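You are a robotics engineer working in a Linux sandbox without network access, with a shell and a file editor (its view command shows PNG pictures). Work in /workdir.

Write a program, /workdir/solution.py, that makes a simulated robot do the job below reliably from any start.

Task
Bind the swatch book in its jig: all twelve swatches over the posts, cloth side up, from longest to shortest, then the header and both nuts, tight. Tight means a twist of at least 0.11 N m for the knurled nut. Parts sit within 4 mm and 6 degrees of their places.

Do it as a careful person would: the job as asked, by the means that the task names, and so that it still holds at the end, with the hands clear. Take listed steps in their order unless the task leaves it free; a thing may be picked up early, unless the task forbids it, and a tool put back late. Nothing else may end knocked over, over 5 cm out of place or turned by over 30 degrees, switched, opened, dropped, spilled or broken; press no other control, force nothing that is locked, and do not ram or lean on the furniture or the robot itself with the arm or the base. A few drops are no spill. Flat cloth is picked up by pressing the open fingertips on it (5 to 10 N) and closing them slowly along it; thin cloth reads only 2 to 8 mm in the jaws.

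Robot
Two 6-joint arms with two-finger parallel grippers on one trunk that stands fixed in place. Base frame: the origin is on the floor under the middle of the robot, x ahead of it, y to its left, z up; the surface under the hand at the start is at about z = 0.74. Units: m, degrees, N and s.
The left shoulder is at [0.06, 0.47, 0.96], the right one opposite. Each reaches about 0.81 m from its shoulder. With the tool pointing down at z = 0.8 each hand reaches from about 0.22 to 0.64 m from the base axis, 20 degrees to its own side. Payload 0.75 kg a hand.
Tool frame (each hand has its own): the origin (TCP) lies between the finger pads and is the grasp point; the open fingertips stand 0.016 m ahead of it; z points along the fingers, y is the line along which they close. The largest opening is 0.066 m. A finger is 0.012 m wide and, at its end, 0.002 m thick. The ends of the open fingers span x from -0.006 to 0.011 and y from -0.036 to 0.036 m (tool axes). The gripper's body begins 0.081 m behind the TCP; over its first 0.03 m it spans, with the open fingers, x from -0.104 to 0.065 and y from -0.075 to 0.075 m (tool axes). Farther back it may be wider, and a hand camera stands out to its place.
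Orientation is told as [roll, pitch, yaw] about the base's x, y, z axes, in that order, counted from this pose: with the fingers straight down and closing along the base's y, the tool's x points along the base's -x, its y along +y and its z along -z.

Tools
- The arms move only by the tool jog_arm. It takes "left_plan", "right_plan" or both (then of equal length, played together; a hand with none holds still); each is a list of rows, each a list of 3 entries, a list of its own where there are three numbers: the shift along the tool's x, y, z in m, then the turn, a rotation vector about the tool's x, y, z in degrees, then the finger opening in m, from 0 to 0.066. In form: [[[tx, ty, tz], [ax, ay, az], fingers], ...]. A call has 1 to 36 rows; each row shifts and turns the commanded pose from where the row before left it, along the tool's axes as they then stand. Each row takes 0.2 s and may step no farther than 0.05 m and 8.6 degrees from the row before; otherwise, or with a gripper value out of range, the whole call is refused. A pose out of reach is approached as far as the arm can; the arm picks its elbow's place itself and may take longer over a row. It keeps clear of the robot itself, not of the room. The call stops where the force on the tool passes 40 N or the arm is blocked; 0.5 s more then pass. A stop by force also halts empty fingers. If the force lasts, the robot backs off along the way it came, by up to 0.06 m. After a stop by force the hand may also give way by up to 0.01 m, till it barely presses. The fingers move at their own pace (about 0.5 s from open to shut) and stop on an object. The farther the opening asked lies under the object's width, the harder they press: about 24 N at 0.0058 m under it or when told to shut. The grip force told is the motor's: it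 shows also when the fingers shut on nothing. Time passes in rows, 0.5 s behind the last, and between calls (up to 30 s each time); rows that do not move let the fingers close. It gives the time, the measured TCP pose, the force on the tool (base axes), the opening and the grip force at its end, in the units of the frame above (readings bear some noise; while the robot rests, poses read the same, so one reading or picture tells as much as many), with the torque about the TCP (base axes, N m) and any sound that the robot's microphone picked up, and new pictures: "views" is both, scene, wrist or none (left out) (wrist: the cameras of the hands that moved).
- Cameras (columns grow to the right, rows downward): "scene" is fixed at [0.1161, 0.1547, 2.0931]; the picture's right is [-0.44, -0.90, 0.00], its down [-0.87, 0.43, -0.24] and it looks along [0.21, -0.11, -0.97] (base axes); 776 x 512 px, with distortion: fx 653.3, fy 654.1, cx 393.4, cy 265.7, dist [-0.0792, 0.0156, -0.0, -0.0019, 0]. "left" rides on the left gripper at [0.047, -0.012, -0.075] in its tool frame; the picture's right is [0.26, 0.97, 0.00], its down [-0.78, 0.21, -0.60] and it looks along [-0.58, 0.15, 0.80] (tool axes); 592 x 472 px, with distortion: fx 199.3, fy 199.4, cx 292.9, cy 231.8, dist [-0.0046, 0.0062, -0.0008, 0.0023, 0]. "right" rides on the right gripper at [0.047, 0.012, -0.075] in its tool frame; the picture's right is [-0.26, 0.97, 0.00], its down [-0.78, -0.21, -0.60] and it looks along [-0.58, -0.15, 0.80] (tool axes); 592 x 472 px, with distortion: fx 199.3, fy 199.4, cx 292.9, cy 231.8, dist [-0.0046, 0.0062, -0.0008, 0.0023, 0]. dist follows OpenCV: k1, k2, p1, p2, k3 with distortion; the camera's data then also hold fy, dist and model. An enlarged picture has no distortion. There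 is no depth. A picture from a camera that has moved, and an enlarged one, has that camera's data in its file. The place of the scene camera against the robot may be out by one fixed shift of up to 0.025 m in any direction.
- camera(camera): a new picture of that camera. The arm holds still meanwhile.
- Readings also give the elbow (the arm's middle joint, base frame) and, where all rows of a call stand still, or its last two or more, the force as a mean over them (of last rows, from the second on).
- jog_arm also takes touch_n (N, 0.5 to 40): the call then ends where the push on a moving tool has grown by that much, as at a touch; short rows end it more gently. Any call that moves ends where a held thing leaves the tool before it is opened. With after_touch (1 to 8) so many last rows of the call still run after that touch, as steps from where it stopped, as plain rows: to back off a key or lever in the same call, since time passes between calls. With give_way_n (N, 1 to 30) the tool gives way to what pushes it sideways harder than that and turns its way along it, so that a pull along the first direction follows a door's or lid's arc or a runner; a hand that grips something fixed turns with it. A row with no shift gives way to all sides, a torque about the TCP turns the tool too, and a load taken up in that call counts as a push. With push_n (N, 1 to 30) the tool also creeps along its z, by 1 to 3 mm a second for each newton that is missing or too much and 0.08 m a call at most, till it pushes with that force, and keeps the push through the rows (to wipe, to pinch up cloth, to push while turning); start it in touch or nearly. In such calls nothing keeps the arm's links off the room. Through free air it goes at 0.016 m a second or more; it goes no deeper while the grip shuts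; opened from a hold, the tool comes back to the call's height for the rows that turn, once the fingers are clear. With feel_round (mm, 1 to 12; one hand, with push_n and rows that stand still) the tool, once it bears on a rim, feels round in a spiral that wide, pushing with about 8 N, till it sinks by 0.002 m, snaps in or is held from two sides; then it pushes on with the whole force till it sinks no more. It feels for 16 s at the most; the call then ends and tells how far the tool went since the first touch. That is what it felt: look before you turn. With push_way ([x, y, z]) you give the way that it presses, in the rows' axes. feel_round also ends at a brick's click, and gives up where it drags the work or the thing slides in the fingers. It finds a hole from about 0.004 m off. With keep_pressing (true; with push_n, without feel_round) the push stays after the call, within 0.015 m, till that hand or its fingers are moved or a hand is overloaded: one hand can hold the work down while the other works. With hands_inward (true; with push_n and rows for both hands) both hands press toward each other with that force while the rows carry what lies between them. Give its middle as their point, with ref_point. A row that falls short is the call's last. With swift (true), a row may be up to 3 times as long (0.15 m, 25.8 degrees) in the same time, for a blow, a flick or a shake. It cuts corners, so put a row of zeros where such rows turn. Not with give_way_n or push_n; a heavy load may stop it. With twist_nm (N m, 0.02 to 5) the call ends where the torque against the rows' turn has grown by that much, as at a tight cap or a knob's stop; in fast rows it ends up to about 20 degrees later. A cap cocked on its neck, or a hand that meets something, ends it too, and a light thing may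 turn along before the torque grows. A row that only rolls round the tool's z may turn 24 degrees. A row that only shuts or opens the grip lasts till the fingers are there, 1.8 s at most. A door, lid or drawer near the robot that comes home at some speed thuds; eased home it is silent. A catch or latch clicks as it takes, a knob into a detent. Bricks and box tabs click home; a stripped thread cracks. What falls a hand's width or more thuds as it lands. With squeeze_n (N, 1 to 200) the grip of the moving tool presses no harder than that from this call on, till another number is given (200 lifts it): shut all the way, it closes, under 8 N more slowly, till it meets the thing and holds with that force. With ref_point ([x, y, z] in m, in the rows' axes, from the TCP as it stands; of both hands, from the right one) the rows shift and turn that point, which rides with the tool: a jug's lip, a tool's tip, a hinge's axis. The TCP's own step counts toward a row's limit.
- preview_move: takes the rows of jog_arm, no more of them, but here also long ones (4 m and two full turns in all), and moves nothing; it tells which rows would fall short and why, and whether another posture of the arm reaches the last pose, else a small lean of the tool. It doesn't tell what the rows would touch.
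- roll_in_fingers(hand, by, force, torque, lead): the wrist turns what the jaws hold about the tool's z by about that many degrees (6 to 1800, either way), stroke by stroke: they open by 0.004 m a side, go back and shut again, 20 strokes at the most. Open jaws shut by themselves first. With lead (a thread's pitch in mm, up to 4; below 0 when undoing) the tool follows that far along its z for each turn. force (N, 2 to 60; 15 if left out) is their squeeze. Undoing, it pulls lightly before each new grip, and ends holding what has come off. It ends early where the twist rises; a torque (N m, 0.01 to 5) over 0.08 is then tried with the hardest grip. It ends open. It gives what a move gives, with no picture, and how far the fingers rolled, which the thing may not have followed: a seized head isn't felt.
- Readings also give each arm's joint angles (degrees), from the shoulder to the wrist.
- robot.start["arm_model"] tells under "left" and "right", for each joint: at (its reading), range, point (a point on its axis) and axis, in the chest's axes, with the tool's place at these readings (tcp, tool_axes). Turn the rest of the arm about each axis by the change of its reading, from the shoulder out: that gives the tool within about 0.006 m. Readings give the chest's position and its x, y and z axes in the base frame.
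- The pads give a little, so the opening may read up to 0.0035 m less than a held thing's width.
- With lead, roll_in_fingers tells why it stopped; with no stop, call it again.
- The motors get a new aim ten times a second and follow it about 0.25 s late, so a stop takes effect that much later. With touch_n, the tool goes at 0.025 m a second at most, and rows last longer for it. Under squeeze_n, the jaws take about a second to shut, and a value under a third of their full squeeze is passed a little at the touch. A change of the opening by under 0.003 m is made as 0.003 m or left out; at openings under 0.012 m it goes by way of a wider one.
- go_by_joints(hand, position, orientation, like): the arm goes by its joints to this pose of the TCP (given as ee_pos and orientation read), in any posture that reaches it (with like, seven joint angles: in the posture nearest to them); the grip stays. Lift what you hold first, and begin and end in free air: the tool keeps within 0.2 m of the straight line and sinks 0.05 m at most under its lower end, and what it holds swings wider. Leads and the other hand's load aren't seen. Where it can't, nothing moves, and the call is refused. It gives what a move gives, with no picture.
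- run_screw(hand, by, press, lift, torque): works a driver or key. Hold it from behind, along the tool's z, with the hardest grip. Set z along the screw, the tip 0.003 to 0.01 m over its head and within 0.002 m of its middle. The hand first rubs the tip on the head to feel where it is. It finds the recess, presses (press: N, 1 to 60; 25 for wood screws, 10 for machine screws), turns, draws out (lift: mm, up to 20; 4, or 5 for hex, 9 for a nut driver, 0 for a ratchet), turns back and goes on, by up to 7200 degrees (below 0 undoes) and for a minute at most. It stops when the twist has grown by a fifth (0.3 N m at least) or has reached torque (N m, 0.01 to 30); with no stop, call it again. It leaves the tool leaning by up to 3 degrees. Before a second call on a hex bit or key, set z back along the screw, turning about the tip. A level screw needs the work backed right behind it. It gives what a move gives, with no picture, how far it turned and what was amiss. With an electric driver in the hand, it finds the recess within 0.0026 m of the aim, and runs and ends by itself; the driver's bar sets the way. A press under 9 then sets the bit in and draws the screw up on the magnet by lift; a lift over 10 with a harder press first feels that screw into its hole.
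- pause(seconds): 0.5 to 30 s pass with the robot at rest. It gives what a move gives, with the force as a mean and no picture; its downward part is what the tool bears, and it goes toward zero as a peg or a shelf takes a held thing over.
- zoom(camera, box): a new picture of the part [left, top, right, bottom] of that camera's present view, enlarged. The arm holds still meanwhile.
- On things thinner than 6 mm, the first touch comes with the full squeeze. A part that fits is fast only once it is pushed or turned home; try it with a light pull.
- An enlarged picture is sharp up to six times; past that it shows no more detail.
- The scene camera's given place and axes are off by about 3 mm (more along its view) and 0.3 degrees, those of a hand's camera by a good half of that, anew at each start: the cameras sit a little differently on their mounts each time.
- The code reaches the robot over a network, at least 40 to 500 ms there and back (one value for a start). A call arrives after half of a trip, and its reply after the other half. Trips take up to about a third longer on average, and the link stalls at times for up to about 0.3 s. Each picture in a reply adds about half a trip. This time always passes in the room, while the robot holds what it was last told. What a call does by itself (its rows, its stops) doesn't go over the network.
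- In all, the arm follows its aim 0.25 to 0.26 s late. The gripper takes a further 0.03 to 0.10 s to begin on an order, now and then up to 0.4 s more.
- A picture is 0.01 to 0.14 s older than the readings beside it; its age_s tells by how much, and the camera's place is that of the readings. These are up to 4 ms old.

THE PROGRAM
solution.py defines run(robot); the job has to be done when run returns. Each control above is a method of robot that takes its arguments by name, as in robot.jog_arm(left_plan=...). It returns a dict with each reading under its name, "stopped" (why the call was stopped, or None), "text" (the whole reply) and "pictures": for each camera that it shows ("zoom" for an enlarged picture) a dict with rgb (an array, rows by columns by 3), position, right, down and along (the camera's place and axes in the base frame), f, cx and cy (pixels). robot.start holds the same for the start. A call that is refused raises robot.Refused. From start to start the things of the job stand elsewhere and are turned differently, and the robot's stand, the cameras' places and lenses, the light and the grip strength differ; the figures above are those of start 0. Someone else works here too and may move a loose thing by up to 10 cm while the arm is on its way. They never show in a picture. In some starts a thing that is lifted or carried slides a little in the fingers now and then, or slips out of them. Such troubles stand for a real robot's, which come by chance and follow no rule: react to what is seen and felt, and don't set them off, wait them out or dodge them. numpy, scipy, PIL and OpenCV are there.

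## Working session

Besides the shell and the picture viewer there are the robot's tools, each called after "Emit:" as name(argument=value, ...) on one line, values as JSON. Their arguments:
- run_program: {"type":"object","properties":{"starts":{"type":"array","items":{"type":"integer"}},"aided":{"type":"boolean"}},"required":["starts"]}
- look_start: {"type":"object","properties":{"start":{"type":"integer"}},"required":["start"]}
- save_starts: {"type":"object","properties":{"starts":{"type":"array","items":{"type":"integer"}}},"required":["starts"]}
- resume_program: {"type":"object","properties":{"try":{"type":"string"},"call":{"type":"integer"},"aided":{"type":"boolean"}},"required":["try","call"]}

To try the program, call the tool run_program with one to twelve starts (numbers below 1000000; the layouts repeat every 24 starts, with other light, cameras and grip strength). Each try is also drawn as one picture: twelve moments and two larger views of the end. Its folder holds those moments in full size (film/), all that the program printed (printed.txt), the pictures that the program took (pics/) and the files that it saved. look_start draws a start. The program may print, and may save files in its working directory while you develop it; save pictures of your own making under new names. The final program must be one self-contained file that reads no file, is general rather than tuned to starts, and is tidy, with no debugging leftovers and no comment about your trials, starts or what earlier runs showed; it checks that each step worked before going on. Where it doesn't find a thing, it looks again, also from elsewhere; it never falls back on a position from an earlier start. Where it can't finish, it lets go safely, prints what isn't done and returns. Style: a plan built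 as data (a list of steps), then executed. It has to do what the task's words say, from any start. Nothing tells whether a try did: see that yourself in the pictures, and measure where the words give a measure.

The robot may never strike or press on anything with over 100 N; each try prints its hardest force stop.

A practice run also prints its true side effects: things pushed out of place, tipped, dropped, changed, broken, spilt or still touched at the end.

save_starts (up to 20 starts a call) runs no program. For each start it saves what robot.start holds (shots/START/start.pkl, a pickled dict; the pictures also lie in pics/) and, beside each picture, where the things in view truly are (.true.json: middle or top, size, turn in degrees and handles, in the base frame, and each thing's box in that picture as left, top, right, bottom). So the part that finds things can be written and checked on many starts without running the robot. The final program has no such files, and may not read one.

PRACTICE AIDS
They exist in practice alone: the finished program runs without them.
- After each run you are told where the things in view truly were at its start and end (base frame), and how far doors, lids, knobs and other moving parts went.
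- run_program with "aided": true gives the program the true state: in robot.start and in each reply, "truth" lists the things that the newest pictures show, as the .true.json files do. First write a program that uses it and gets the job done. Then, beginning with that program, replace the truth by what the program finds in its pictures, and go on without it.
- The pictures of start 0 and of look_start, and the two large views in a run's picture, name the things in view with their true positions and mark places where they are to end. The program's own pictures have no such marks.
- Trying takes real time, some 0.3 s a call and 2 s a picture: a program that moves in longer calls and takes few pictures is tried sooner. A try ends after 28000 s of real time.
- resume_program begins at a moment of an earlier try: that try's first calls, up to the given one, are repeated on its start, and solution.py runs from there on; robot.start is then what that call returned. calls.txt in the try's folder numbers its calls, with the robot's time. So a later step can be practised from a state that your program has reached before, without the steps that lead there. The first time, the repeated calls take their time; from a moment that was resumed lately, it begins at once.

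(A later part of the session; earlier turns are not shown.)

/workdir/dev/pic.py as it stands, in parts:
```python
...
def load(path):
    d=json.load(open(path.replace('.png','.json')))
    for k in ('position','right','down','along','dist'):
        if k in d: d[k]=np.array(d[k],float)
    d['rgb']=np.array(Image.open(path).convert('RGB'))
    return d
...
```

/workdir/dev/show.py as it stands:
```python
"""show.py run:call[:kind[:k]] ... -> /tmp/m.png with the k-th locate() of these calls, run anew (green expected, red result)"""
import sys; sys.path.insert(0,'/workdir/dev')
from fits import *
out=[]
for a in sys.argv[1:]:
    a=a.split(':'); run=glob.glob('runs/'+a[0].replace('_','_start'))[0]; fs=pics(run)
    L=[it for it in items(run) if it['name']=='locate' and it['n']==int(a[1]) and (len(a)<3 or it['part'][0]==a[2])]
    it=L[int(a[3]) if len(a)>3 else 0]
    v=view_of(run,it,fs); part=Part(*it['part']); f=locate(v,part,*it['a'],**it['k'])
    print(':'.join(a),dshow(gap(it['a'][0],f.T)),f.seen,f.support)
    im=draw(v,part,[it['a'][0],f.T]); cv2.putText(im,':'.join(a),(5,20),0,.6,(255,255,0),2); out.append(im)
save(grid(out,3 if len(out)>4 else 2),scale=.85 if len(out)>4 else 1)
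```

Emit:
run_program(starts=[92,93,94,95,96,97,98,99], aided=true)

```text
start 92: the program ran to its end; ended at 786 s after 536 calls; force stops 0; side effects: none; picture: runs/035_start92/film.png
truly, at the start (base frame, m): black swatch middle [0.35, -0.107, 0.756], turned -84.0 degrees; brown swatch middle [0.399, 0.377, 0.756], turned -103.0 degrees; red swatch middle [0.359, -0.194, 0.756], turned -84.0 degrees; orange swatch middle [0.379, 0.291, 0.756], turned -103.0 degrees; yellow swatch middle [0.367, -0.282, 0.756], turned -84.0 degrees; green swatch middle [0.358, 0.205, 0.756], turned -103.0 degrees; teal swatch middle [0.533, -0.177, 0.756], turned -84.0 degrees; blue swatch middle [0.549, 0.251, 0.756], turned -103.0 degrees; purple swatch middle [0.524, -0.09, 0.756], turned -84.0 degrees; pink swatch middle [0.541, -0.265, 0.756], turned -84.0 degrees; beige swatch middle [0.569, 0.337, 0.756], turned -103.0 degrees; white swatch middle [0.529, 0.165, 0.756], turned -103.0 degrees; book header middle [0.301, 0.004, 0.745], turned -25.0 degrees; knurled nut middle [0.603, -0.096, 0.748], turned -131.0 degrees; knurled nut middle [0.623, -0.239, 0.748], turned -158.0 degrees; swatch book back middle [0.452, 0.02, 0.791], turned -90.0 degrees
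truly, at the end (base frame, m): black swatch middle [0.454, 0.018, 0.757], turned -88.0 degrees; brown swatch middle [0.458, 0.019, 0.762], turned -89.0 degrees; red swatch middle [0.463, 0.019, 0.767], turned -89.0 degrees; orange swatch middle [0.469, 0.019, 0.772], turned -88.0 degrees; yellow swatch middle [0.473, 0.021, 0.777], turned -90.0 degrees; green swatch middle [0.478, 0.021, 0.782], turned -89.0 degrees; teal swatch middle [0.483, 0.02, 0.787], turned -89.0 degrees; blue swatch middle [0.489, 0.021, 0.792], turned -90.0 degrees; purple swatch middle [0.493, 0.021, 0.797], turned -90.0 degrees; pink swatch middle [0.499, 0.019, 0.802], turned -89.0 degrees; beige swatch middle [0.504, 0.021, 0.807], turned -90.0 degrees; white swatch middle [0.515, 0.122, 0.753], turned -99.0 degrees; book header middle [0.301, 0.004, 0.745], turned -25.0 degrees; knurled nut middle [0.603, -0.096, 0.748], turned -131.0 degrees; knurled nut middle [0.623, -0.239, 0.748], turned -158.0 degrees
Trouble with the step 'put swatch 4 over the posts': forced drop
Trouble with the step 'put swatch 6 over the posts': forced drop
Trouble with the step 'put swatch 9 over the posts': forced drop
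Trouble with the step 'put swatch 10 over the posts': forced drop
Trouble with the step 'put swatch 12 over the posts': forced drop
Trouble with the step 'put swatch 12 over the posts': no hand can bring swatch 12 to the posts
Trouble with the step 'put swatch 12 over the posts': no hand can bring swatch 12 to the posts
Trouble with the step 'put swatch 12 over the posts': no hand can bring swatch 12 to the posts
Trouble with the step 'put swatch 12 over the posts': no hand can bring swatch 12 to the posts
FAILED put swatch 12 over the posts
calls 536 time 786.0 drops 5

start 93: the program ran to its end; ended at 1063 s after 678 calls; force stops 0; side effects: none; picture: runs/035_start93/film.png
truly, at the start (base frame, m): black swatch middle [0.367, -0.049, 0.756], turned -95.0 degrees; brown swatch middle [0.374, 0.401, 0.756], turned -88.0 degrees; red swatch middle [0.36, -0.136, 0.756], turned -95.0 degrees; orange swatch middle [0.377, 0.313, 0.756], turned -88.0 degrees; yellow swatch middle [0.352, -0.224, 0.756], turned -95.0 degrees; green swatch middle [0.379, 0.225, 0.756], turned -88.0 degrees; teal swatch middle [0.534, -0.151, 0.756], turned -95.0 degrees; blue swatch middle [0.552, 0.318, 0.756], turned -88.0 degrees; purple swatch middle [0.541, -0.063, 0.756], turned -95.0 degrees; pink swatch middle [0.527, -0.238, 0.756], turned -95.0 degrees; beige swatch middle [0.549, 0.406, 0.756], turned -88.0 degrees; white swatch middle [0.554, 0.23, 0.756], turned -88.0 degrees; book header middle [0.294, 0.031, 0.745], turned 174.0 degrees; knurled nut middle [0.577, 0.101, 0.748], turned 164.0 degrees; knurled nut middle [0.664, -0.144, 0.748], turned -20.0 degrees; ribbed board middle [0.447, -0.144, 0.747], turned -95.0 degrees
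truly, at the end (base frame, m): black swatch middle [0.453, 0.069, 0.757], turned -90.0 degrees; brown swatch middle [0.458, 0.069, 0.762], turned -89.0 degrees; red swatch middle [0.463, 0.068, 0.767], turned -89.0 degrees; orange swatch middle [0.469, 0.07, 0.772], turned -91.0 degrees; yellow swatch middle [0.474, 0.07, 0.777], turned -90.0 degrees; green swatch middle [0.479, 0.069, 0.782], turned -90.0 degrees; teal swatch middle [0.484, 0.069, 0.787], turned -90.0 degrees; blue swatch middle [0.488, 0.069, 0.792], turned -90.0 degrees; purple swatch middle [0.426, 0.022, 0.766], turned -90.0 degrees; pink swatch middle [0.526, -0.239, 0.756], turned -95.0 degrees; beige swatch middle [0.549, 0.406, 0.756], turned -88.0 degrees; white swatch middle [0.554, 0.23, 0.756], turned -89.0 degrees; book header middle [0.294, 0.031, 0.745], turned 174.0 degrees; knurled nut middle [0.628, 0.256, 0.748], turned 133.0 degrees; knurled nut middle [0.664, -0.144, 0.748], turned -20.0 degrees
Trouble with the step 'put swatch 1 over the posts': forced drop
Trouble with the step 'put swatch 4 over the posts': forced drop
Trouble with the step 'put swatch 5 over the posts': stopped in row 18 (left hand): the held thing left the tool; the commanded pose is now the measured one
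Trouble with the step 'put swatch 8 over the posts': forced drop
Trouble with the step 'put swatch 9 over the posts': forced drop
Trouble with the step 'put swatch 9 over the posts': swatch 9 is not to be found
Trouble with the step 'put swatch 9 over the posts': swatch 9 is not to be found
Trouble with the step 'put swatch 9 over the posts': swatch 9 is not to be found
Trouble with the step 'put swatch 9 over the posts': swatch 9 is not to be found
FAILED put swatch 9 over the posts
calls 678 time 1063.0 drops 4

start 94: the program ran to its end; ended at 550 s after 303 calls; force stops 1, the hardest at 40 N; side effects: none; picture: runs/035_start94/film.png
truly, at the start (base frame, m): black swatch middle [0.397, -0.08, 0.756], turned -87.0 degrees; brown swatch middle [0.462, 0.4, 0.756], turned -96.0 degrees; red swatch middle [0.402, -0.168, 0.756], turned -87.0 degrees; orange swatch middle [0.454, 0.313, 0.756], turned -96.0 degrees; yellow swatch middle [0.407, -0.256, 0.756], turned -87.0 degrees; green swatch middle [0.445, 0.225, 0.756], turned -96.0 degrees; teal swatch middle [0.577, -0.159, 0.756], turned -87.0 degrees; blue swatch middle [0.628, 0.295, 0.756], turned -96.0 degrees; purple swatch middle [0.572, -0.071, 0.756], turned -87.0 degrees; pink swatch middle [0.581, -0.247, 0.756], turned -87.0 degrees; beige swatch middle [0.637, 0.383, 0.756], turned -96.0 degrees; white swatch middle [0.619, 0.208, 0.756], turned -96.0 degrees; book header middle [0.355, 0.125, 0.745], turned 124.0 degrees; knurled nut middle [0.715, -0.214, 0.748], turned 81.0 degrees; knurled nut middle [0.653, 0.107, 0.748], turned 50.0 degrees; swatch book back middle [0.502, 0.07, 0.791], turned -90.0 degrees
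truly, at the end (base frame, m): black swatch middle [0.505, 0.069, 0.757], turned -91.0 degrees; brown swatch middle [0.51, 0.069, 0.762], turned -91.0 degrees; red swatch middle [0.515, 0.068, 0.767], turned -90.0 degrees; orange swatch middle [0.52, 0.069, 0.772], turned -90.0 degrees; yellow swatch middle [0.313, -0.083, 0.742], turned -165.0 degrees; green swatch middle [0.445, 0.225, 0.756], turned -96.0 degrees; teal swatch middle [0.577, -0.159, 0.756], turned -87.0 degrees; blue swatch middle [0.628, 0.295, 0.756], turned -96.0 degrees; purple swatch middle [0.573, -0.071, 0.756], turned -87.0 degrees; pink swatch middle [0.582, -0.247, 0.756], turned -87.0 degrees; beige swatch middle [0.636, 0.383, 0.756], turned -96.0 degrees; white swatch middle [0.619, 0.208, 0.756], turned -96.0 degrees; book header middle [0.355, 0.125, 0.745], turned 124.0 degrees; knurled nut middle [0.715, -0.214, 0.748], turned 81.0 degrees; knurled nut middle [0.653, 0.107, 0.748], turned 50.0 degrees
Trouble with the step 'put swatch 1 over the posts': forced drop
Trouble with the step 'put swatch 3 over the posts': forced drop
Trouble with the step 'put swatch 5 over the posts': stopped in row 1 (right hand): the force on the tool passed its limit at 40 N (the readings are from after the stop); the commanded pose is now the measured one
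Trouble with the step 'put swatch 5 over the posts': no hand can bring swatch 5 to the posts
Trouble with the step 'put swatch 5 over the posts': no hand can bring swatch 5 to the posts
Trouble with the step 'put swatch 5 over the posts': no hand can bring swatch 5 to the posts
Trouble with the step 'put swatch 5 over the posts': no hand can bring swatch 5 to the posts
FAILED put swatch 5 over the posts
calls 303 time 549.7 drops 2

start 95: the program ran to its end; ended at 1211 s after 820 calls; force stops 1, the hardest at 40 N; side effects: none; picture: runs/035_start95/film.png
truly, at the start (base frame, m): black swatch middle [0.431, -0.021, 0.756], turned -88.0 degrees; brown swatch middle [0.412, 0.453, 0.756], turned -93.0 degrees; red swatch middle [0.434, -0.109, 0.756], turned -88.0 degrees; orange swatch middle [0.408, 0.366, 0.756], turned -93.0 degrees; yellow swatch middle [0.437, -0.197, 0.756], turned -88.0 degrees; green swatch middle [0.403, 0.278, 0.756], turned -93.0 degrees; teal swatch middle [0.609, -0.104, 0.756], turned -88.0 degrees; blue swatch middle [0.583, 0.357, 0.756], turned -93.0 degrees; purple swatch middle [0.606, -0.016, 0.756], turned -88.0 degrees; pink swatch middle [0.611, -0.191, 0.756], turned -88.0 degrees; beige swatch middle [0.587, 0.445, 0.756], turned -93.0 degrees; white swatch middle [0.578, 0.269, 0.756], turned -93.0 degrees; book header middle [0.358, 0.148, 0.745], turned 76.0 degrees; knurled nut middle [0.559, 0.519, 0.748], turned 137.0 degrees; knurled nut middle [0.632, 0.049, 0.748], turned -135.0 degrees; swatch book back middle [0.502, 0.12, 0.791], turned -90.0 degrees
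truly, at the end (base frame, m): black swatch middle [0.505, 0.118, 0.757], turned -89.0 degrees; brown swatch middle [0.51, 0.121, 0.762], turned -91.0 degrees; red swatch middle [0.515, 0.119, 0.767], turned -90.0 degrees; orange swatch middle [0.52, 0.119, 0.772], turned -90.0 degrees; yellow swatch middle [0.525, 0.119, 0.777], turned -90.0 degrees; green swatch middle [0.53, 0.118, 0.782], turned -90.0 degrees; teal swatch middle [0.535, 0.118, 0.787], turned -90.0 degrees; blue swatch middle [0.54, 0.119, 0.792], turned -90.0 degrees; purple swatch middle [0.545, 0.119, 0.796], turned -90.0 degrees; pink swatch middle [0.55, 0.119, 0.801], turned -90.0 degrees; beige swatch middle [0.556, 0.118, 0.806], turned -90.0 degrees; white swatch middle [0.56, 0.119, 0.811], turned -90.0 degrees; book header middle [0.571, 0.118, 0.819], turned -90.0 degrees; knurled nut middle [0.559, 0.519, 0.748], turned 137.0 degrees; knurled nut middle [0.685, 0.422, 0.748], turned 156.0 degrees
Trouble with the step 'put swatch 1 over the posts': forced drop
Trouble with the step 'put swatch 3 over the posts': forced drop
Trouble with the step 'put swatch 4 over the posts': forced drop
Trouble with the step 'put swatch 5 over the posts': forced drop
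Trouble with the step 'put swatch 5 over the posts': stopped in row 1 (left hand): the force on the tool passed its limit at 40 N (the readings are from after the stop); the commanded pose is now the measured one
Trouble with the step 'put swatch 6 over the posts': forced drop
Trouble with the step 'put swatch 8 over the posts': forced drop
Trouble with the step 'put swatch 10 over the posts': forced drop
Trouble with the step 'put swatch 11 over the posts': the joints do not allow a move
Trouble with the step 'put swatch 12 over the posts': forced drop
calls 820 time 1208.2 drops 8

start 96: the program ran to its end; ended at 1539 s after 856 calls; force stops 0; side effects: none; picture: runs/035_start96/film.png
truly, at the start (base frame, m): black swatch middle [0.356, -0.136, 0.756], turned -88.0 degrees; brown swatch middle [0.369, 0.341, 0.756], turned -85.0 degrees; red swatch middle [0.359, -0.224, 0.756], turned -88.0 degrees; orange swatch middle [0.376, 0.253, 0.756], turned -85.0 degrees; yellow swatch middle [0.361, -0.312, 0.756], turned -88.0 degrees; green swatch middle [0.384, 0.166, 0.756], turned -85.0 degrees; teal swatch middle [0.534, -0.218, 0.756], turned -88.0 degrees; blue swatch middle [0.551, 0.269, 0.756], turned -85.0 degrees; purple swatch middle [0.531, -0.131, 0.756], turned -88.0 degrees; pink swatch middle [0.536, -0.306, 0.756], turned -88.0 degrees; beige swatch middle [0.543, 0.357, 0.756], turned -85.0 degrees; white swatch middle [0.558, 0.181, 0.756], turned -85.0 degrees; book header middle [0.63, -0.1, 0.745], turned -56.0 degrees; knurled nut middle [0.633, 0.242, 0.748], turned -74.0 degrees; knurled nut middle [0.617, 0.023, 0.748], turned 77.0 degrees; ribbed board middle [0.446, -0.221, 0.747], turned -88.0 degrees
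truly, at the end (base frame, m): black swatch middle [0.453, 0.018, 0.757], turned -88.0 degrees; brown swatch middle [0.458, 0.018, 0.762], turned -88.0 degrees; red swatch middle [0.464, 0.02, 0.767], turned -90.0 degrees; orange swatch middle [0.468, 0.021, 0.772], turned -90.0 degrees; yellow swatch middle [0.473, 0.019, 0.777], turned -90.0 degrees; green swatch middle [0.478, 0.019, 0.782], turned -90.0 degrees; teal swatch middle [0.483, 0.019, 0.787], turned -89.0 degrees; blue swatch middle [0.488, 0.021, 0.792], turned -90.0 degrees; purple swatch middle [0.493, 0.02, 0.797], turned -89.0 degrees; pink swatch middle [0.497, 0.02, 0.802], turned -90.0 degrees; beige swatch middle [0.388, 0.135, 0.756], turned -101.0 degrees; white swatch middle [0.565, 0.175, 0.756], turned -85.0 degrees; book header middle [0.63, -0.1, 0.745], turned -56.0 degrees; knurled nut middle [0.633, 0.242, 0.748], turned -74.0 degrees; knurled nut middle [0.69, 0.244, 0.748], turned 87.0 degrees
Trouble with the step 'put swatch 1 over the posts': forced drop
Trouble with the step 'put swatch 1 over the posts': swatch 1 is not in the fingers
Trouble with the step 'put swatch 2 over the posts': forced drop
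Trouble with the step 'put swatch 6 over the posts': forced drop
Trouble with the step 'put swatch 8 over the posts': forced drop
Trouble with the step 'put swatch 10 over the posts': forced drop
Trouble with the step 'put swatch 10 over the posts': the posts are not to be seen
Trouble with the step 'put swatch 11 over the posts': the joints do not allow a move
Trouble with the step 'put swatch 11 over the posts': the joints do not allow a move
Trouble with the step 'put swatch 11 over the posts': the joints do not allow a move
Trouble with the step 'put swatch 11 over the posts': forced drop
Trouble with the step 'put swatch 11 over the posts': the joints do not allow a move
FAILED put swatch 11 over the posts
calls 856 time 1538.0 drops 6

start 97: the program ran to its end; ended at 916 s after 556 calls; force stops 0; side effects: none; picture: runs/035_start97/film.png
truly, at the start (base frame, m): black swatch middle [0.346, -0.02, 0.756], turned -90.0 degrees; brown swatch middle [0.363, 0.43, 0.756], turned -101.0 degrees; red swatch middle [0.347, -0.108, 0.756], turned -90.0 degrees; orange swatch middle [0.346, 0.343, 0.756], turned -101.0 degrees; yellow swatch middle [0.348, -0.196, 0.756], turned -90.0 degrees; green swatch middle [0.329, 0.257, 0.756], turned -101.0 degrees; teal swatch middle [0.522, -0.107, 0.756], turned -90.0 degrees; blue swatch middle [0.518, 0.31, 0.756], turned -101.0 degrees; purple swatch middle [0.521, -0.019, 0.756], turned -90.0 degrees; pink swatch middle [0.523, -0.195, 0.756], turned -90.0 degrees; beige swatch middle [0.535, 0.396, 0.756], turned -101.0 degrees; white swatch middle [0.501, 0.224, 0.756], turned -101.0 degrees; book header middle [0.242, 0.123, 0.745], turned -149.0 degrees; knurled nut middle [0.298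, 0.056, 0.748], turned 30.0 degrees; knurled nut middle [0.623, 0.374, 0.748], turned -79.0 degrees; ribbed board middle [0.432, 0.327, 0.747], turned -101.0 degrees
truly, at the end (base frame, m): black swatch middle [0.404, 0.121, 0.757], turned -91.0 degrees; brown swatch middle [0.41, 0.119, 0.762], turned -90.0 degrees; red swatch middle [0.414, 0.121, 0.767], turned -90.0 degrees; orange swatch middle [0.419, 0.121, 0.772], turned -90.0 degrees; yellow swatch middle [0.425, 0.119, 0.777], turned -90.0 degrees; green swatch middle [0.429, 0.12, 0.782], turned -89.0 degrees; teal swatch middle [0.434, 0.121, 0.787], turned -90.0 degrees; blue swatch middle [0.439, 0.121, 0.792], turned -90.0 degrees; purple swatch middle [0.444, 0.121, 0.797], turned -90.0 degrees; pink swatch middle [0.459, -0.054, 0.747], turned -176.0 degrees; beige swatch middle [0.535, 0.396, 0.756], turned -101.0 degrees; white swatch middle [0.501, 0.224, 0.756], turned -101.0 degrees; book header middle [0.242, 0.123, 0.745], turned -149.0 degrees; knurled nut middle [0.298, 0.056, 0.748], turned 30.0 degrees; knurled nut middle [0.623, 0.374, 0.748], turned -79.0 degrees; swatch book back middle [0.402, 0.12, 0.791], turned -90.0 degrees
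Trouble with the step 'put swatch 2 over the posts': forced drop
Trouble with the step 'put swatch 5 over the posts': forced drop
Trouble with the step 'put swatch 6 over the posts': forced drop
Trouble with the step 'put swatch 10 over the posts': forced drop
Trouble with the step 'put swatch 10 over the posts': swatch 10 is not where it was
Trouble with the step 'put swatch 10 over the posts': swatch 10 is not in the fingers
Trouble with the step 'put swatch 10 over the posts': swatch 10 is not in the fingers
Trouble with the step 'put swatch 10 over the posts': swatch 10 is not in the fingers
FAILED put swatch 10 over the posts
calls 556 time 915.6 drops 4

start 98: the program ran to its end; ended at 1226 s after 838 calls; force stops 0; side effects: none; picture: runs/035_start98/film.png
truly, at the start (base frame, m): black swatch middle [0.35, -0.115, 0.756], turned -92.0 degrees; brown swatch middle [0.362, 0.346, 0.756], turned -84.0 degrees; red swatch middle [0.347, -0.203, 0.756], turned -92.0 degrees; orange swatch middle [0.372, 0.259, 0.756], turned -84.0 degrees; yellow swatch middle [0.343, -0.291, 0.756], turned -92.0 degrees; green swatch middle [0.382, 0.171, 0.756], turned -84.0 degrees; teal swatch middle [0.522, -0.21, 0.756], turned -92.0 degrees; blue swatch middle [0.546, 0.278, 0.756], turned -84.0 degrees; purple swatch middle [0.525, -0.122, 0.756], turned -92.0 degrees; pink swatch middle [0.518, -0.298, 0.756], turned -92.0 degrees; beige swatch middle [0.536, 0.366, 0.756], turned -84.0 degrees; white swatch middle [0.556, 0.191, 0.756], turned -84.0 degrees; book header middle [0.314, 0.065, 0.745], turned -88.0 degrees; knurled nut middle [0.639, -0.028, 0.748], turned 80.0 degrees; knurled nut middle [0.645, 0.076, 0.748], turned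 55.0 degrees; swatch book back middle [0.452, 0.02, 0.791], turned -90.0 degrees
truly, at the end (base frame, m): black swatch middle [0.458, 0.021, 0.76], turned -90.0 degrees; brown swatch middle [0.463, 0.022, 0.765], turned -91.0 degrees; red swatch middle [0.469, 0.02, 0.77], turned -90.0 degrees; orange swatch middle [0.474, 0.02, 0.775], turned -90.0 degrees; yellow swatch middle [0.478, 0.021, 0.78], turned -90.0 degrees; green swatch middle [0.482, 0.021, 0.785], turned -90.0 degrees; teal swatch middle [0.487, 0.019, 0.791], turned -90.0 degrees; blue swatch middle [0.492, 0.019, 0.796], turned -90.0 degrees; purple swatch middle [0.497, 0.02, 0.801], turned -90.0 degrees; pink swatch middle [0.501, 0.02, 0.806], turned -90.0 degrees; beige swatch middle [0.556, 0.269, 0.756], turned -83.0 degrees; white swatch middle [0.567, 0.186, 0.756], turned -84.0 degrees; book header middle [0.314, 0.065, 0.745], turned -88.0 degrees; knurled nut middle [0.708, -0.366, 0.748], turned 75.0 degrees; knurled nut middle [0.645, 0.076, 0.748], turned 55.0 degrees
Trouble with the step 'put swatch 3 over the posts': forced drop
Trouble with the step 'put swatch 5 over the posts': forced drop
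Trouble with the step 'put swatch 7 over the posts': forced drop
Trouble with the step 'put swatch 10 over the posts': forced drop
Trouble with the step 'put swatch 11 over the posts': the joints do not allow a move
Trouble with the step 'put swatch 11 over the posts': the joints do not allow a move
Trouble with the step 'put swatch 11 over the posts': forced drop
Trouble with the step 'put swatch 11 over the posts': the joints do not allow a move
Trouble with the step 'put swatch 11 over the posts': the joints do not allow a move
FAILED put swatch 11 over the posts
calls 838 time 1225.8 drops 5

start 99: the program ran to its end; ended at 1254 s after 786 calls; force stops 0; side effects: none; picture: runs/035_start99/film.png
truly, at the start (base frame, m): black swatch middle [0.361, -0.117, 0.756], turned -69.0 degrees; brown swatch middle [0.38, 0.373, 0.756], turned -92.0 degrees; red swatch middle [0.392, -0.199, 0.756], turned -69.0 degrees; orange swatch middle [0.378, 0.285, 0.756], turned -92.0 degrees; yellow swatch middle [0.423, -0.281, 0.756], turned -69.0 degrees; green swatch middle [0.375, 0.197, 0.756], turned -92.0 degrees; teal swatch middle [0.556, -0.138, 0.756], turned -69.0 degrees; blue swatch middle [0.553, 0.28, 0.756], turned -92.0 degrees; purple swatch middle [0.525, -0.055, 0.756], turned -69.0 degrees; pink swatch middle [0.587, -0.22, 0.756], turned -69.0 degrees; beige swatch middle [0.555, 0.368, 0.756], turned -92.0 degrees; white swatch middle [0.55, 0.192, 0.756], turned -92.0 degrees; book header middle [0.292, 0.124, 0.745], turned -144.0 degrees; knurled nut middle [0.664, -0.113, 0.748], turned -67.0 degrees; knurled nut middle [0.614, 0.091, 0.748], turned -72.0 degrees; ribbed board middle [0.474, -0.168, 0.747], turned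 -69.0 degrees
truly, at the end (base frame, m): black swatch middle [0.453, 0.071, 0.757], turned -90.0 degrees; brown swatch middle [0.459, 0.07, 0.762], turned -90.0 degrees; red swatch middle [0.464, 0.069, 0.767], turned -90.0 degrees; orange swatch middle [0.469, 0.07, 0.772], turned -90.0 degrees; yellow swatch middle [0.474, 0.07, 0.777], turned -90.0 degrees; green swatch middle [0.479, 0.071, 0.782], turned -90.0 degrees; teal swatch middle [0.484, 0.07, 0.787], turned -90.0 degrees; blue swatch middle [0.488, 0.071, 0.792], turned -90.0 degrees; purple swatch middle [0.494, 0.069, 0.797], turned -89.0 degrees; pink swatch middle [0.412, 0.022, 0.764], turned -92.0 degrees; beige swatch middle [0.553, 0.366, 0.756], turned -92.0 degrees; white swatch middle [0.547, 0.191, 0.756], turned -92.0 degrees; book header middle [0.292, 0.124, 0.745], turned -144.0 degrees; knurled nut middle [0.664, -0.113, 0.748], turned -67.0 degrees; knurled nut middle [0.614, 0.091, 0.748], turned -72.0 degrees
Trouble with the step 'put swatch 1 over the posts': forced drop
Trouble with the step 'put swatch 2 over the posts': forced drop
Trouble with the step 'put swatch 3 over the posts': forced drop
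Trouble with the step 'put swatch 4 over the posts': forced drop
Trouble with the step 'put swatch 5 over the posts': stopped in row 7 (left hand): the held thing left the tool; the commanded pose is now the measured one
Trouble with the step 'put swatch 5 over the posts': forced drop
Trouble with the step 'put swatch 6 over the posts': forced drop
Trouble with the step 'put swatch 7 over the posts': forced drop
Trouble with the step 'put swatch 9 over the posts': stopped in row 10 (left hand): the held thing left the tool; the commanded pose is now the measured one
Trouble with the step 'put swatch 9 over the posts': forced drop
Trouble with the step 'put swatch 10 over the posts': forced drop
Trouble with the step 'put swatch 10 over the posts': swatch 10 is not in the fingers
Trouble with the step 'put swatch 10 over the posts': swatch 10 is not in the fingers
Trouble with the step 'put swatch 10 over the posts': swatch 10 is not in the fingers
Trouble with the step 'put swatch 10 over the posts': swatch 10 is not in the fingers
FAILED put swatch 10 over the posts
calls 786 time 1253.4 drops 9
```

```bash
cd /workdir; grep -B7 -m1 'joints do not' runs/035_start98/notes.txt | grep -v '    fit' | cut -c1-170; for s in 94 95; do echo; grep -B9 -A4 -m1 'passed its limit' runs/035_start$s/notes.txt | grep -v '    fit' | cut -c1-190; done
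```

```text
552 t826   inspect [  1.6  -0.5 -10.2] [-0.2 35.9 -0.1] at [571.2 377.6 783.3] yaw 6.0 tilt [33.   3.6] depth 13.0
552 t826 !!!! Trouble('the joints do not allow a move')

240 t414   refit swatch 5 [-0.   0.4 -0. ] [-0.2 -0.2 -0.1]
241 t415   down 5.0 [-0.7 -0.2 -0. ] {}
242 t417   grip 56.8 32.2 [-0.7 -0.3 -0.3]
244 t418   inspect [0.1 0.6 0.5] [ 0.2 -0.1  0.8] at [ 459.4 -249.5  788.6] yaw 3.1 tilt [ 0.1 -0.2] depth 10.7
246 t424   inspect [ 0.2  0.  -0.1] [-0.4 -0.  -0.5] at [ 323.6 -132.3  764.7] yaw -75.6 tilt [0.5 0.2] depth 10.6
247 t425    settle 0 [-1.1 -0.4  0.7] 0.0
249 t427 !!!! Stopped('stopped in row 1 (right hand): the force on the tool passed its limit at 40 N (the readings are from after the stop); the commanded pose is now the measured one')
261 t439 LIES red swatch [0.515, 0.068, 0.767] -90.0 0 [0.765, 0.77] | SEEN (array([511.5,  71.8, 770. ]), 0, 0)
261 t439 ==== STEP put swatch 5 over the posts 1
263 t452   stack swatch 4 [ 2.1 -2.   0. ] [ 0.  -0.1  0.3] [1.   1.   0.47 0.   1.  ] [0.75 0.91 1.   0.   1.  ]
263 t452 !!!! Trouble('no hand can bring swatch 5 to the posts')

321 t488   refit swatch 5 [0.1 0.  0.1] [-0.1 -0.9 -0.1]
322 t490   down 2.5 [ 0.2 -1.   0.1] {}
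323 t491   grip 57.0 28.3 [ 0.  -0.7 -0.5]
325 t492   inspect [ 0.   1.6 -0. ] [ 0.  -1.2  0.6] at [531.2 121.4 807.6] yaw -0.3 tilt [-1.1 -0. ] depth 5.6
327 t496   inspect [ 0.1 -0.  -0. ] [0.1 0.2 0.1] at [371.8  43.2 764.6] yaw 29.5 tilt [0.2 0.1] depth 5.9
328 t498    settle 0 [-0.5 -1.2 -0. ] 0.1
330 t499 !!!! Stopped('stopped in row 1 (left hand): the force on the tool passed its limit at 40 N (the readings are from after the stop); the commanded pose is now the measured one')
342 t508 LIES yellow swatch [0.335, 0.018, 0.742] -60.0 0 [0.74, 0.745] | SEEN (array([326.9,  18.9, 745. ]), 29, 0)
342 t508 ==== STEP put swatch 5 over the posts 2
344 t520   stack swatch 4 [-0.9 -1.7 -0.4] [ 0.1  0.2 -0.1] [1.   1.   0.42 0.   1.  ] [0.75 0.94 1.   0.   1.  ]
344 t520 == LEG swatch 5 left cost 0.3 lean 10 [374.1  45.3 745. ] yaw 29.2 tilt [-0.  -0.1] 
```

```bash
cd /workdir; grep -B16 -m1 'joints do not' runs/035_start98/notes.txt | cut -c1-170; grep -B12 -m1 'joints do not' runs/035_start95/notes.txt | cut -c1-170; python3 - <<'EOF'
import pickle
for s,a,b,h in (('94',246,250,'right'),('95',327,331,'left')):
    log=pickle.load(open(f'runs/035_start{s}/log.pkl','rb'))
    for n,name,k,r in log[a:b]:
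        if name=='jog_arm': print(n,len(k[h+'_plan']),k[h+'_plan'][-1][2],r[h+'_ee_pos'],r[h+'_orientation'],r[h+'_force'],r[h+'_gripper_width'],r[h+'_joint angles'])
EOF
python3 dev/show.py 035_98:552 
```

```text
546 t820     fit swatch 11 1.00 [-0.4  0.9  0.4] [ 0.  -0.5 -0. ] [1.   1.   0.97 0.74 1.  ] [1. 1. 1. 1. 1.]
546 t820   refit swatch 11 [-0.4  0.9  0.4] [ 0.  -0.5 -0. ]
548 t822     fit swatch 11 0.97 [-0.3 -0.1  0.1] [-0.3 -0.2 -0.4] [1.   1.   1.   0.95 1.  ] [1.   1.   0.83 1.   1.  ]
548 t822   refit swatch 11 [-0.3 -0.1  0.1] [-0.3 -0.2 -0.4]
549 t823   down 5.0 [0.5 0.  0.2] {}
550 t824   grip 56.8 32.8 [ 0.8 -0.1  0.1]
552 t826     fit swatch 11 0.84 [ 0.4  0.3 -0.2] [-0.2  0.2 -0. ] [1.   1.   0.53 1.   1.  ] [1.   1.   0.31 0.63 1.  ]
552 t826     fit swatch 11 0.83 [0.4 0.3 5.8] [-0.2  0.2 -0. ] [1.   1.   0.53 1.   1.  ] [1.   1.   0.31 0.58 1.  ]
552 t826     fit swatch 11 0.79 [ 1.2  0.3 -3.5] [-0.2  8.1 -0.1] [1.   1.   0.53 1.   1.  ] [1.   1.   0.31 0.42 1.  ]
552 t826     fit swatch 11 0.73 [1.9 0.3 2.6] [-0.2  7.8 -0. ] [1.   1.   0.53 1.   1.  ] [1.   1.   0.19 0.21 1.  ]
552 t826     fit swatch 11 0.84 [-1.   0.3  3. ] [-0.2 -7.8 -0. ] [1.   1.   0.53 1.   1.  ] [1.   1.   0.31 0.63 1.  ]
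552 t826     fit swatch 11 0.85 [-1.7  0.3  9. ] [-0.2 -7.7 -0. ] [1.   1.   0.53 1.   1.  ] [1.   1.   0.31 0.68 1.  ]
552 t826     fit swatch 11 0.81 [ 1.4  0.3 -6.7] [-0.2 15.8 -0. ] [1.   1.   0.53 1.   1.  ] [1.   1.   0.25 0.53 1.  ]
552 t826     fit swatch 11 0.84 [ 3.1  0.3 -0.9] [-0.2 15.7 -0. ] [1.   1.   0.53 1.   1.  ] [1.   1.   0.25 0.68 1.  ]
552 t826     fit swatch 11 0.94 [ 1.2 -0.5 -3.2] [-0.2 19.9 -0.1] [1.   1.   0.23 0.74 1.  ] [1.   1.   0.43 0.86 1.  ]
552 t826   inspect [  1.6  -0.5 -10.2] [-0.2 35.9 -0.1] at [571.2 377.6 783.3] yaw 6.0 tilt [33.   3.6] depth 13.0
552 t826 !!!! Trouble('the joints do not allow a move')
673 t991    lowered [ 4.5 -1.  10.5]
674 t991     fit swatch 11 1.00 [ 0.4  0.  -0.3] [-0.1  0.1 -0. ] [1.   1.   0.23 0.68 1.  ] [1. 1. 1. 1. 1.]
674 t991   inspect [ 0.4  0.  -0.3] [-0.1  0.1 -0. ] at [576.5 117.9 831.6] yaw -0.4 tilt [-0.4 -0. ] depth 11.7
674 t991   DEPTH swatch 11 left 1.3 17.0 6.3 [ 4.6 -1.1]
675 t997    lowered [ 4.6 -0.8 10.2]
676 t997     fit swatch 11 0.99 [ 0.6  0.3 -0.1] [-0.  0. -0.] [1.   1.   0.23 0.68 1.  ] [1.   1.   0.86 1.   1.  ]
676 t997   inspect [ 0.6  0.3 -0.1] [-0.  0. -0.] at [577.  118.3 830.8] yaw -0.2 tilt [-0.4  0.1] depth 11.6
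676 t997   DEPTH swatch 11 left 2.0 17.0 7.1 [ 5.1 -0.7]
677 t1004    lowered [4.1 0.3 7.6]
678 t1004     fit swatch 11 1.00 [ 0.2  0.  -0.4] [ 0.   0.2 -0. ] [1.   1.   0.27 0.68 1.  ] [1. 1. 1. 1. 1.]
678 t1004   inspect [ 0.2  0.  -0.4] [ 0.   0.2 -0. ] at [576.6 119.7 828.1] yaw 0.0 tilt [ 0.2 -0. ] depth 11.2
678 t1004   DEPTH swatch 11 left 2.8 17.0 9.8 [4.8 0.7]
679 t1005 !!!! Trouble('the joints do not allow a move')
247 2 0.05 [0.3123, -0.0839, 0.7576] [0.2, 1.4, -76.6] [1.2, 0.6, 2.6] 0.0568 [56.5, 38.6, 0.0, 93.2, 1.2, 47.1, 132.2]
248 1 0.05 [0.3126, -0.0833, 0.7567] [0.1, 1.5, -76.6] [-10.9, -15.6, 19.5] 0.0568 [56.4, 38.8, 0.0, 93.1, 1.4, 47.0, 132.0]
249 1 0.066 [0.3104, -0.0832, 0.757] [-0.2, 1.2, -77.1] [0.3, -0.1, -1.2] 0.0608 [56.6, 38.8, 0.0, 93.0, 1.4, 47.5, 132.7]
250 1 0.066 [0.3124, -0.0823, 0.7572] [0.2, 1.6, -77.0] [2.1, 2.3, 0.6] 0.0659 [56.5, 38.8, 0.0, 93.0, 1.4, 47.0, 132.5]
328 2 0.05 [0.2882, -0.0097, 0.7619] [0.1, 0.1, 23.7] [0.6, -2.0, 3.2] 0.057 [64.5, 50.2, 0.0, 68.6, 0.2, 61.3, 88.1]
329 1 0.05 [0.2881, -0.0094, 0.757] [0.1, 0.1, 23.7] [-0.5, -0.3, 9.2] 0.057 [64.5, 50.7, 0.0, 68.7, 0.2, 60.7, 88.1]
330 1 0.066 [0.2869, -0.0073, 0.7573] [0.6, 0.1, 23.9] [-1.8, 3.2, -0.1] 0.0624 [64.5, 50.6, 0.0, 68.8, 0.2, 61.2, 88.3]
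331 1 0.066 [0.2868, -0.0084, 0.7573] [0.4, 0.3, 23.7] [-2.9, 6.1, -0.1] 0.0659 [64.5, 50.6, 0.0, 68.8, 0.4, 61.0, 88.0]
035_98:552 [ 0.4  0.3 -0.2] [-0.2  0.2 -0. ] [1.   1.   0.53 1.   1.  ] [1.   1.   0.31 0.63 1.  ]
```

View /tmp/m.png

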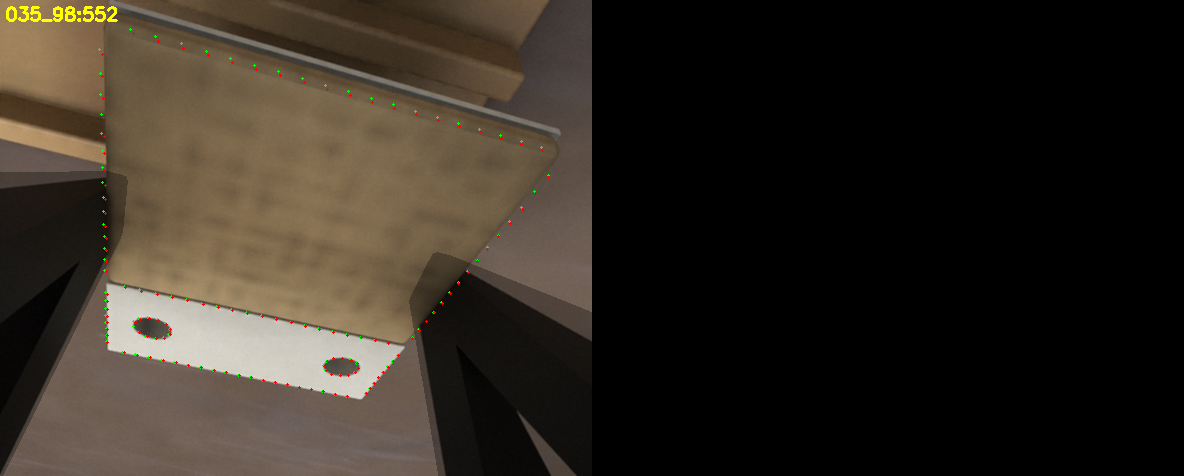

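```bash
cd /workdir; cat dev/show.py | head -30; python3 dev/show.py 035_98:552:swatch:8 035_98:552:swatch:5
```

```text
"""show.py run:call[:kind[:k]] ... -> /tmp/m.png with the k-th locate() of these calls, run anew (green expected, red result)"""
import sys; sys.path.insert(0,'/workdir/dev')
from fits import *
out=[]
for a in sys.argv[1:]:
    a=a.split(':'); run=glob.glob('runs/'+a[0].replace('_','_start'))[0]; fs=pics(run)
    L=[it for it in items(run) if it['name']=='locate' and it['n']==int(a[1]) and (len(a)<3 or it['part'][0]==a[2])]
    it=L[int(a[3]) if len(a)>3 else 0]
    v=view_of(run,it,fs); part=Part(*it['part']); f=locate(v,part,*it['a'],**it['k'])
    print(':'.join(a),dshow(gap(it['a'][0],f.T)),f.seen,f.support)
    im=draw(v,part,[it['a'][0],f.T]); cv2.putText(im,':'.join(a),(5,20),0,.6,(255,255,0),2); out.append(im)
save(grid(out,3 if len(out)>4 else 2),scale=.85 if len(out)>4 else 1)
035_98:552:swatch:8 [ 1.2 -0.5 -3.2] [-0.2 19.9 -0.1] [1.   1.   0.23 0.74 1.  ] [1.   1.   0.43 0.86 1.  ]
035_98:552:swatch:5 [-1.7  0.3  9. ] [-0.2 -7.7 -0. ] [1.   1.   0.53 1.   1.  ] [1.   1.   0.31 0.68 1.  ]
```

View /tmp/m.png

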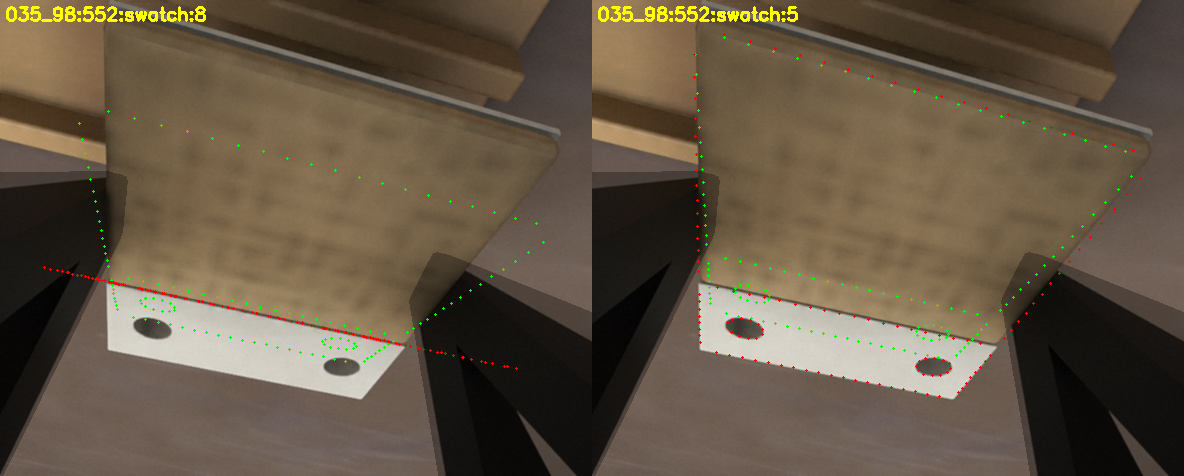

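```bash
cd /workdir; ls; wc -l src/*.py; ls dev; ls runs | tail -30
```

```text
__pycache__
dev
pics
runs
shots
solution.py
src
start0
   118 src/a_geometry.py
   199 src/b_view.py
   327 src/c_arm.py
   330 src/d_parts.py
   333 src/e_survey.py
   103 src/f_calibrate.py
   317 src/g_route.py
   293 src/h_carry.py
   156 src/i_nuts.py
   184 src/j_job.py
  2360 total
ba.py
build.sh
calfit.py
dbg.py
ed.py
fits.py
jdata.py
jl.py
judge.py
kin.py
lag.py
lib0.py
mont.py
nutdet.py
nutopt.py
nutsearch.py
ov.py
overheads.py
pic.py
refits.py
replay.py
resurvey.py
s0.bin
s3.bin
show.py
sol.py
synth.py
synth_lying.py
t_all.py
t_cal.py
t_drop.py
t_nut.py
t_nut2.py
t_nut3.py
t_nutdrop.py
t_pick.py
t_probe.py
t_shape.py
t_survey.py
tables.py
vis.py
028_start82
029_start0
030_start2
031_start83
031_start84
031_start85
031_start86
031_start87
031_start88
031_start90
031_start91
032_start101
032_start103
032_start109
032_start112
033_start101
033_start103
033_start112
034_start92
034_start93
034_start94
034_start95
035_start92
035_start93
035_start94
035_start95
035_start96
035_start97
035_start98
035_start99
```

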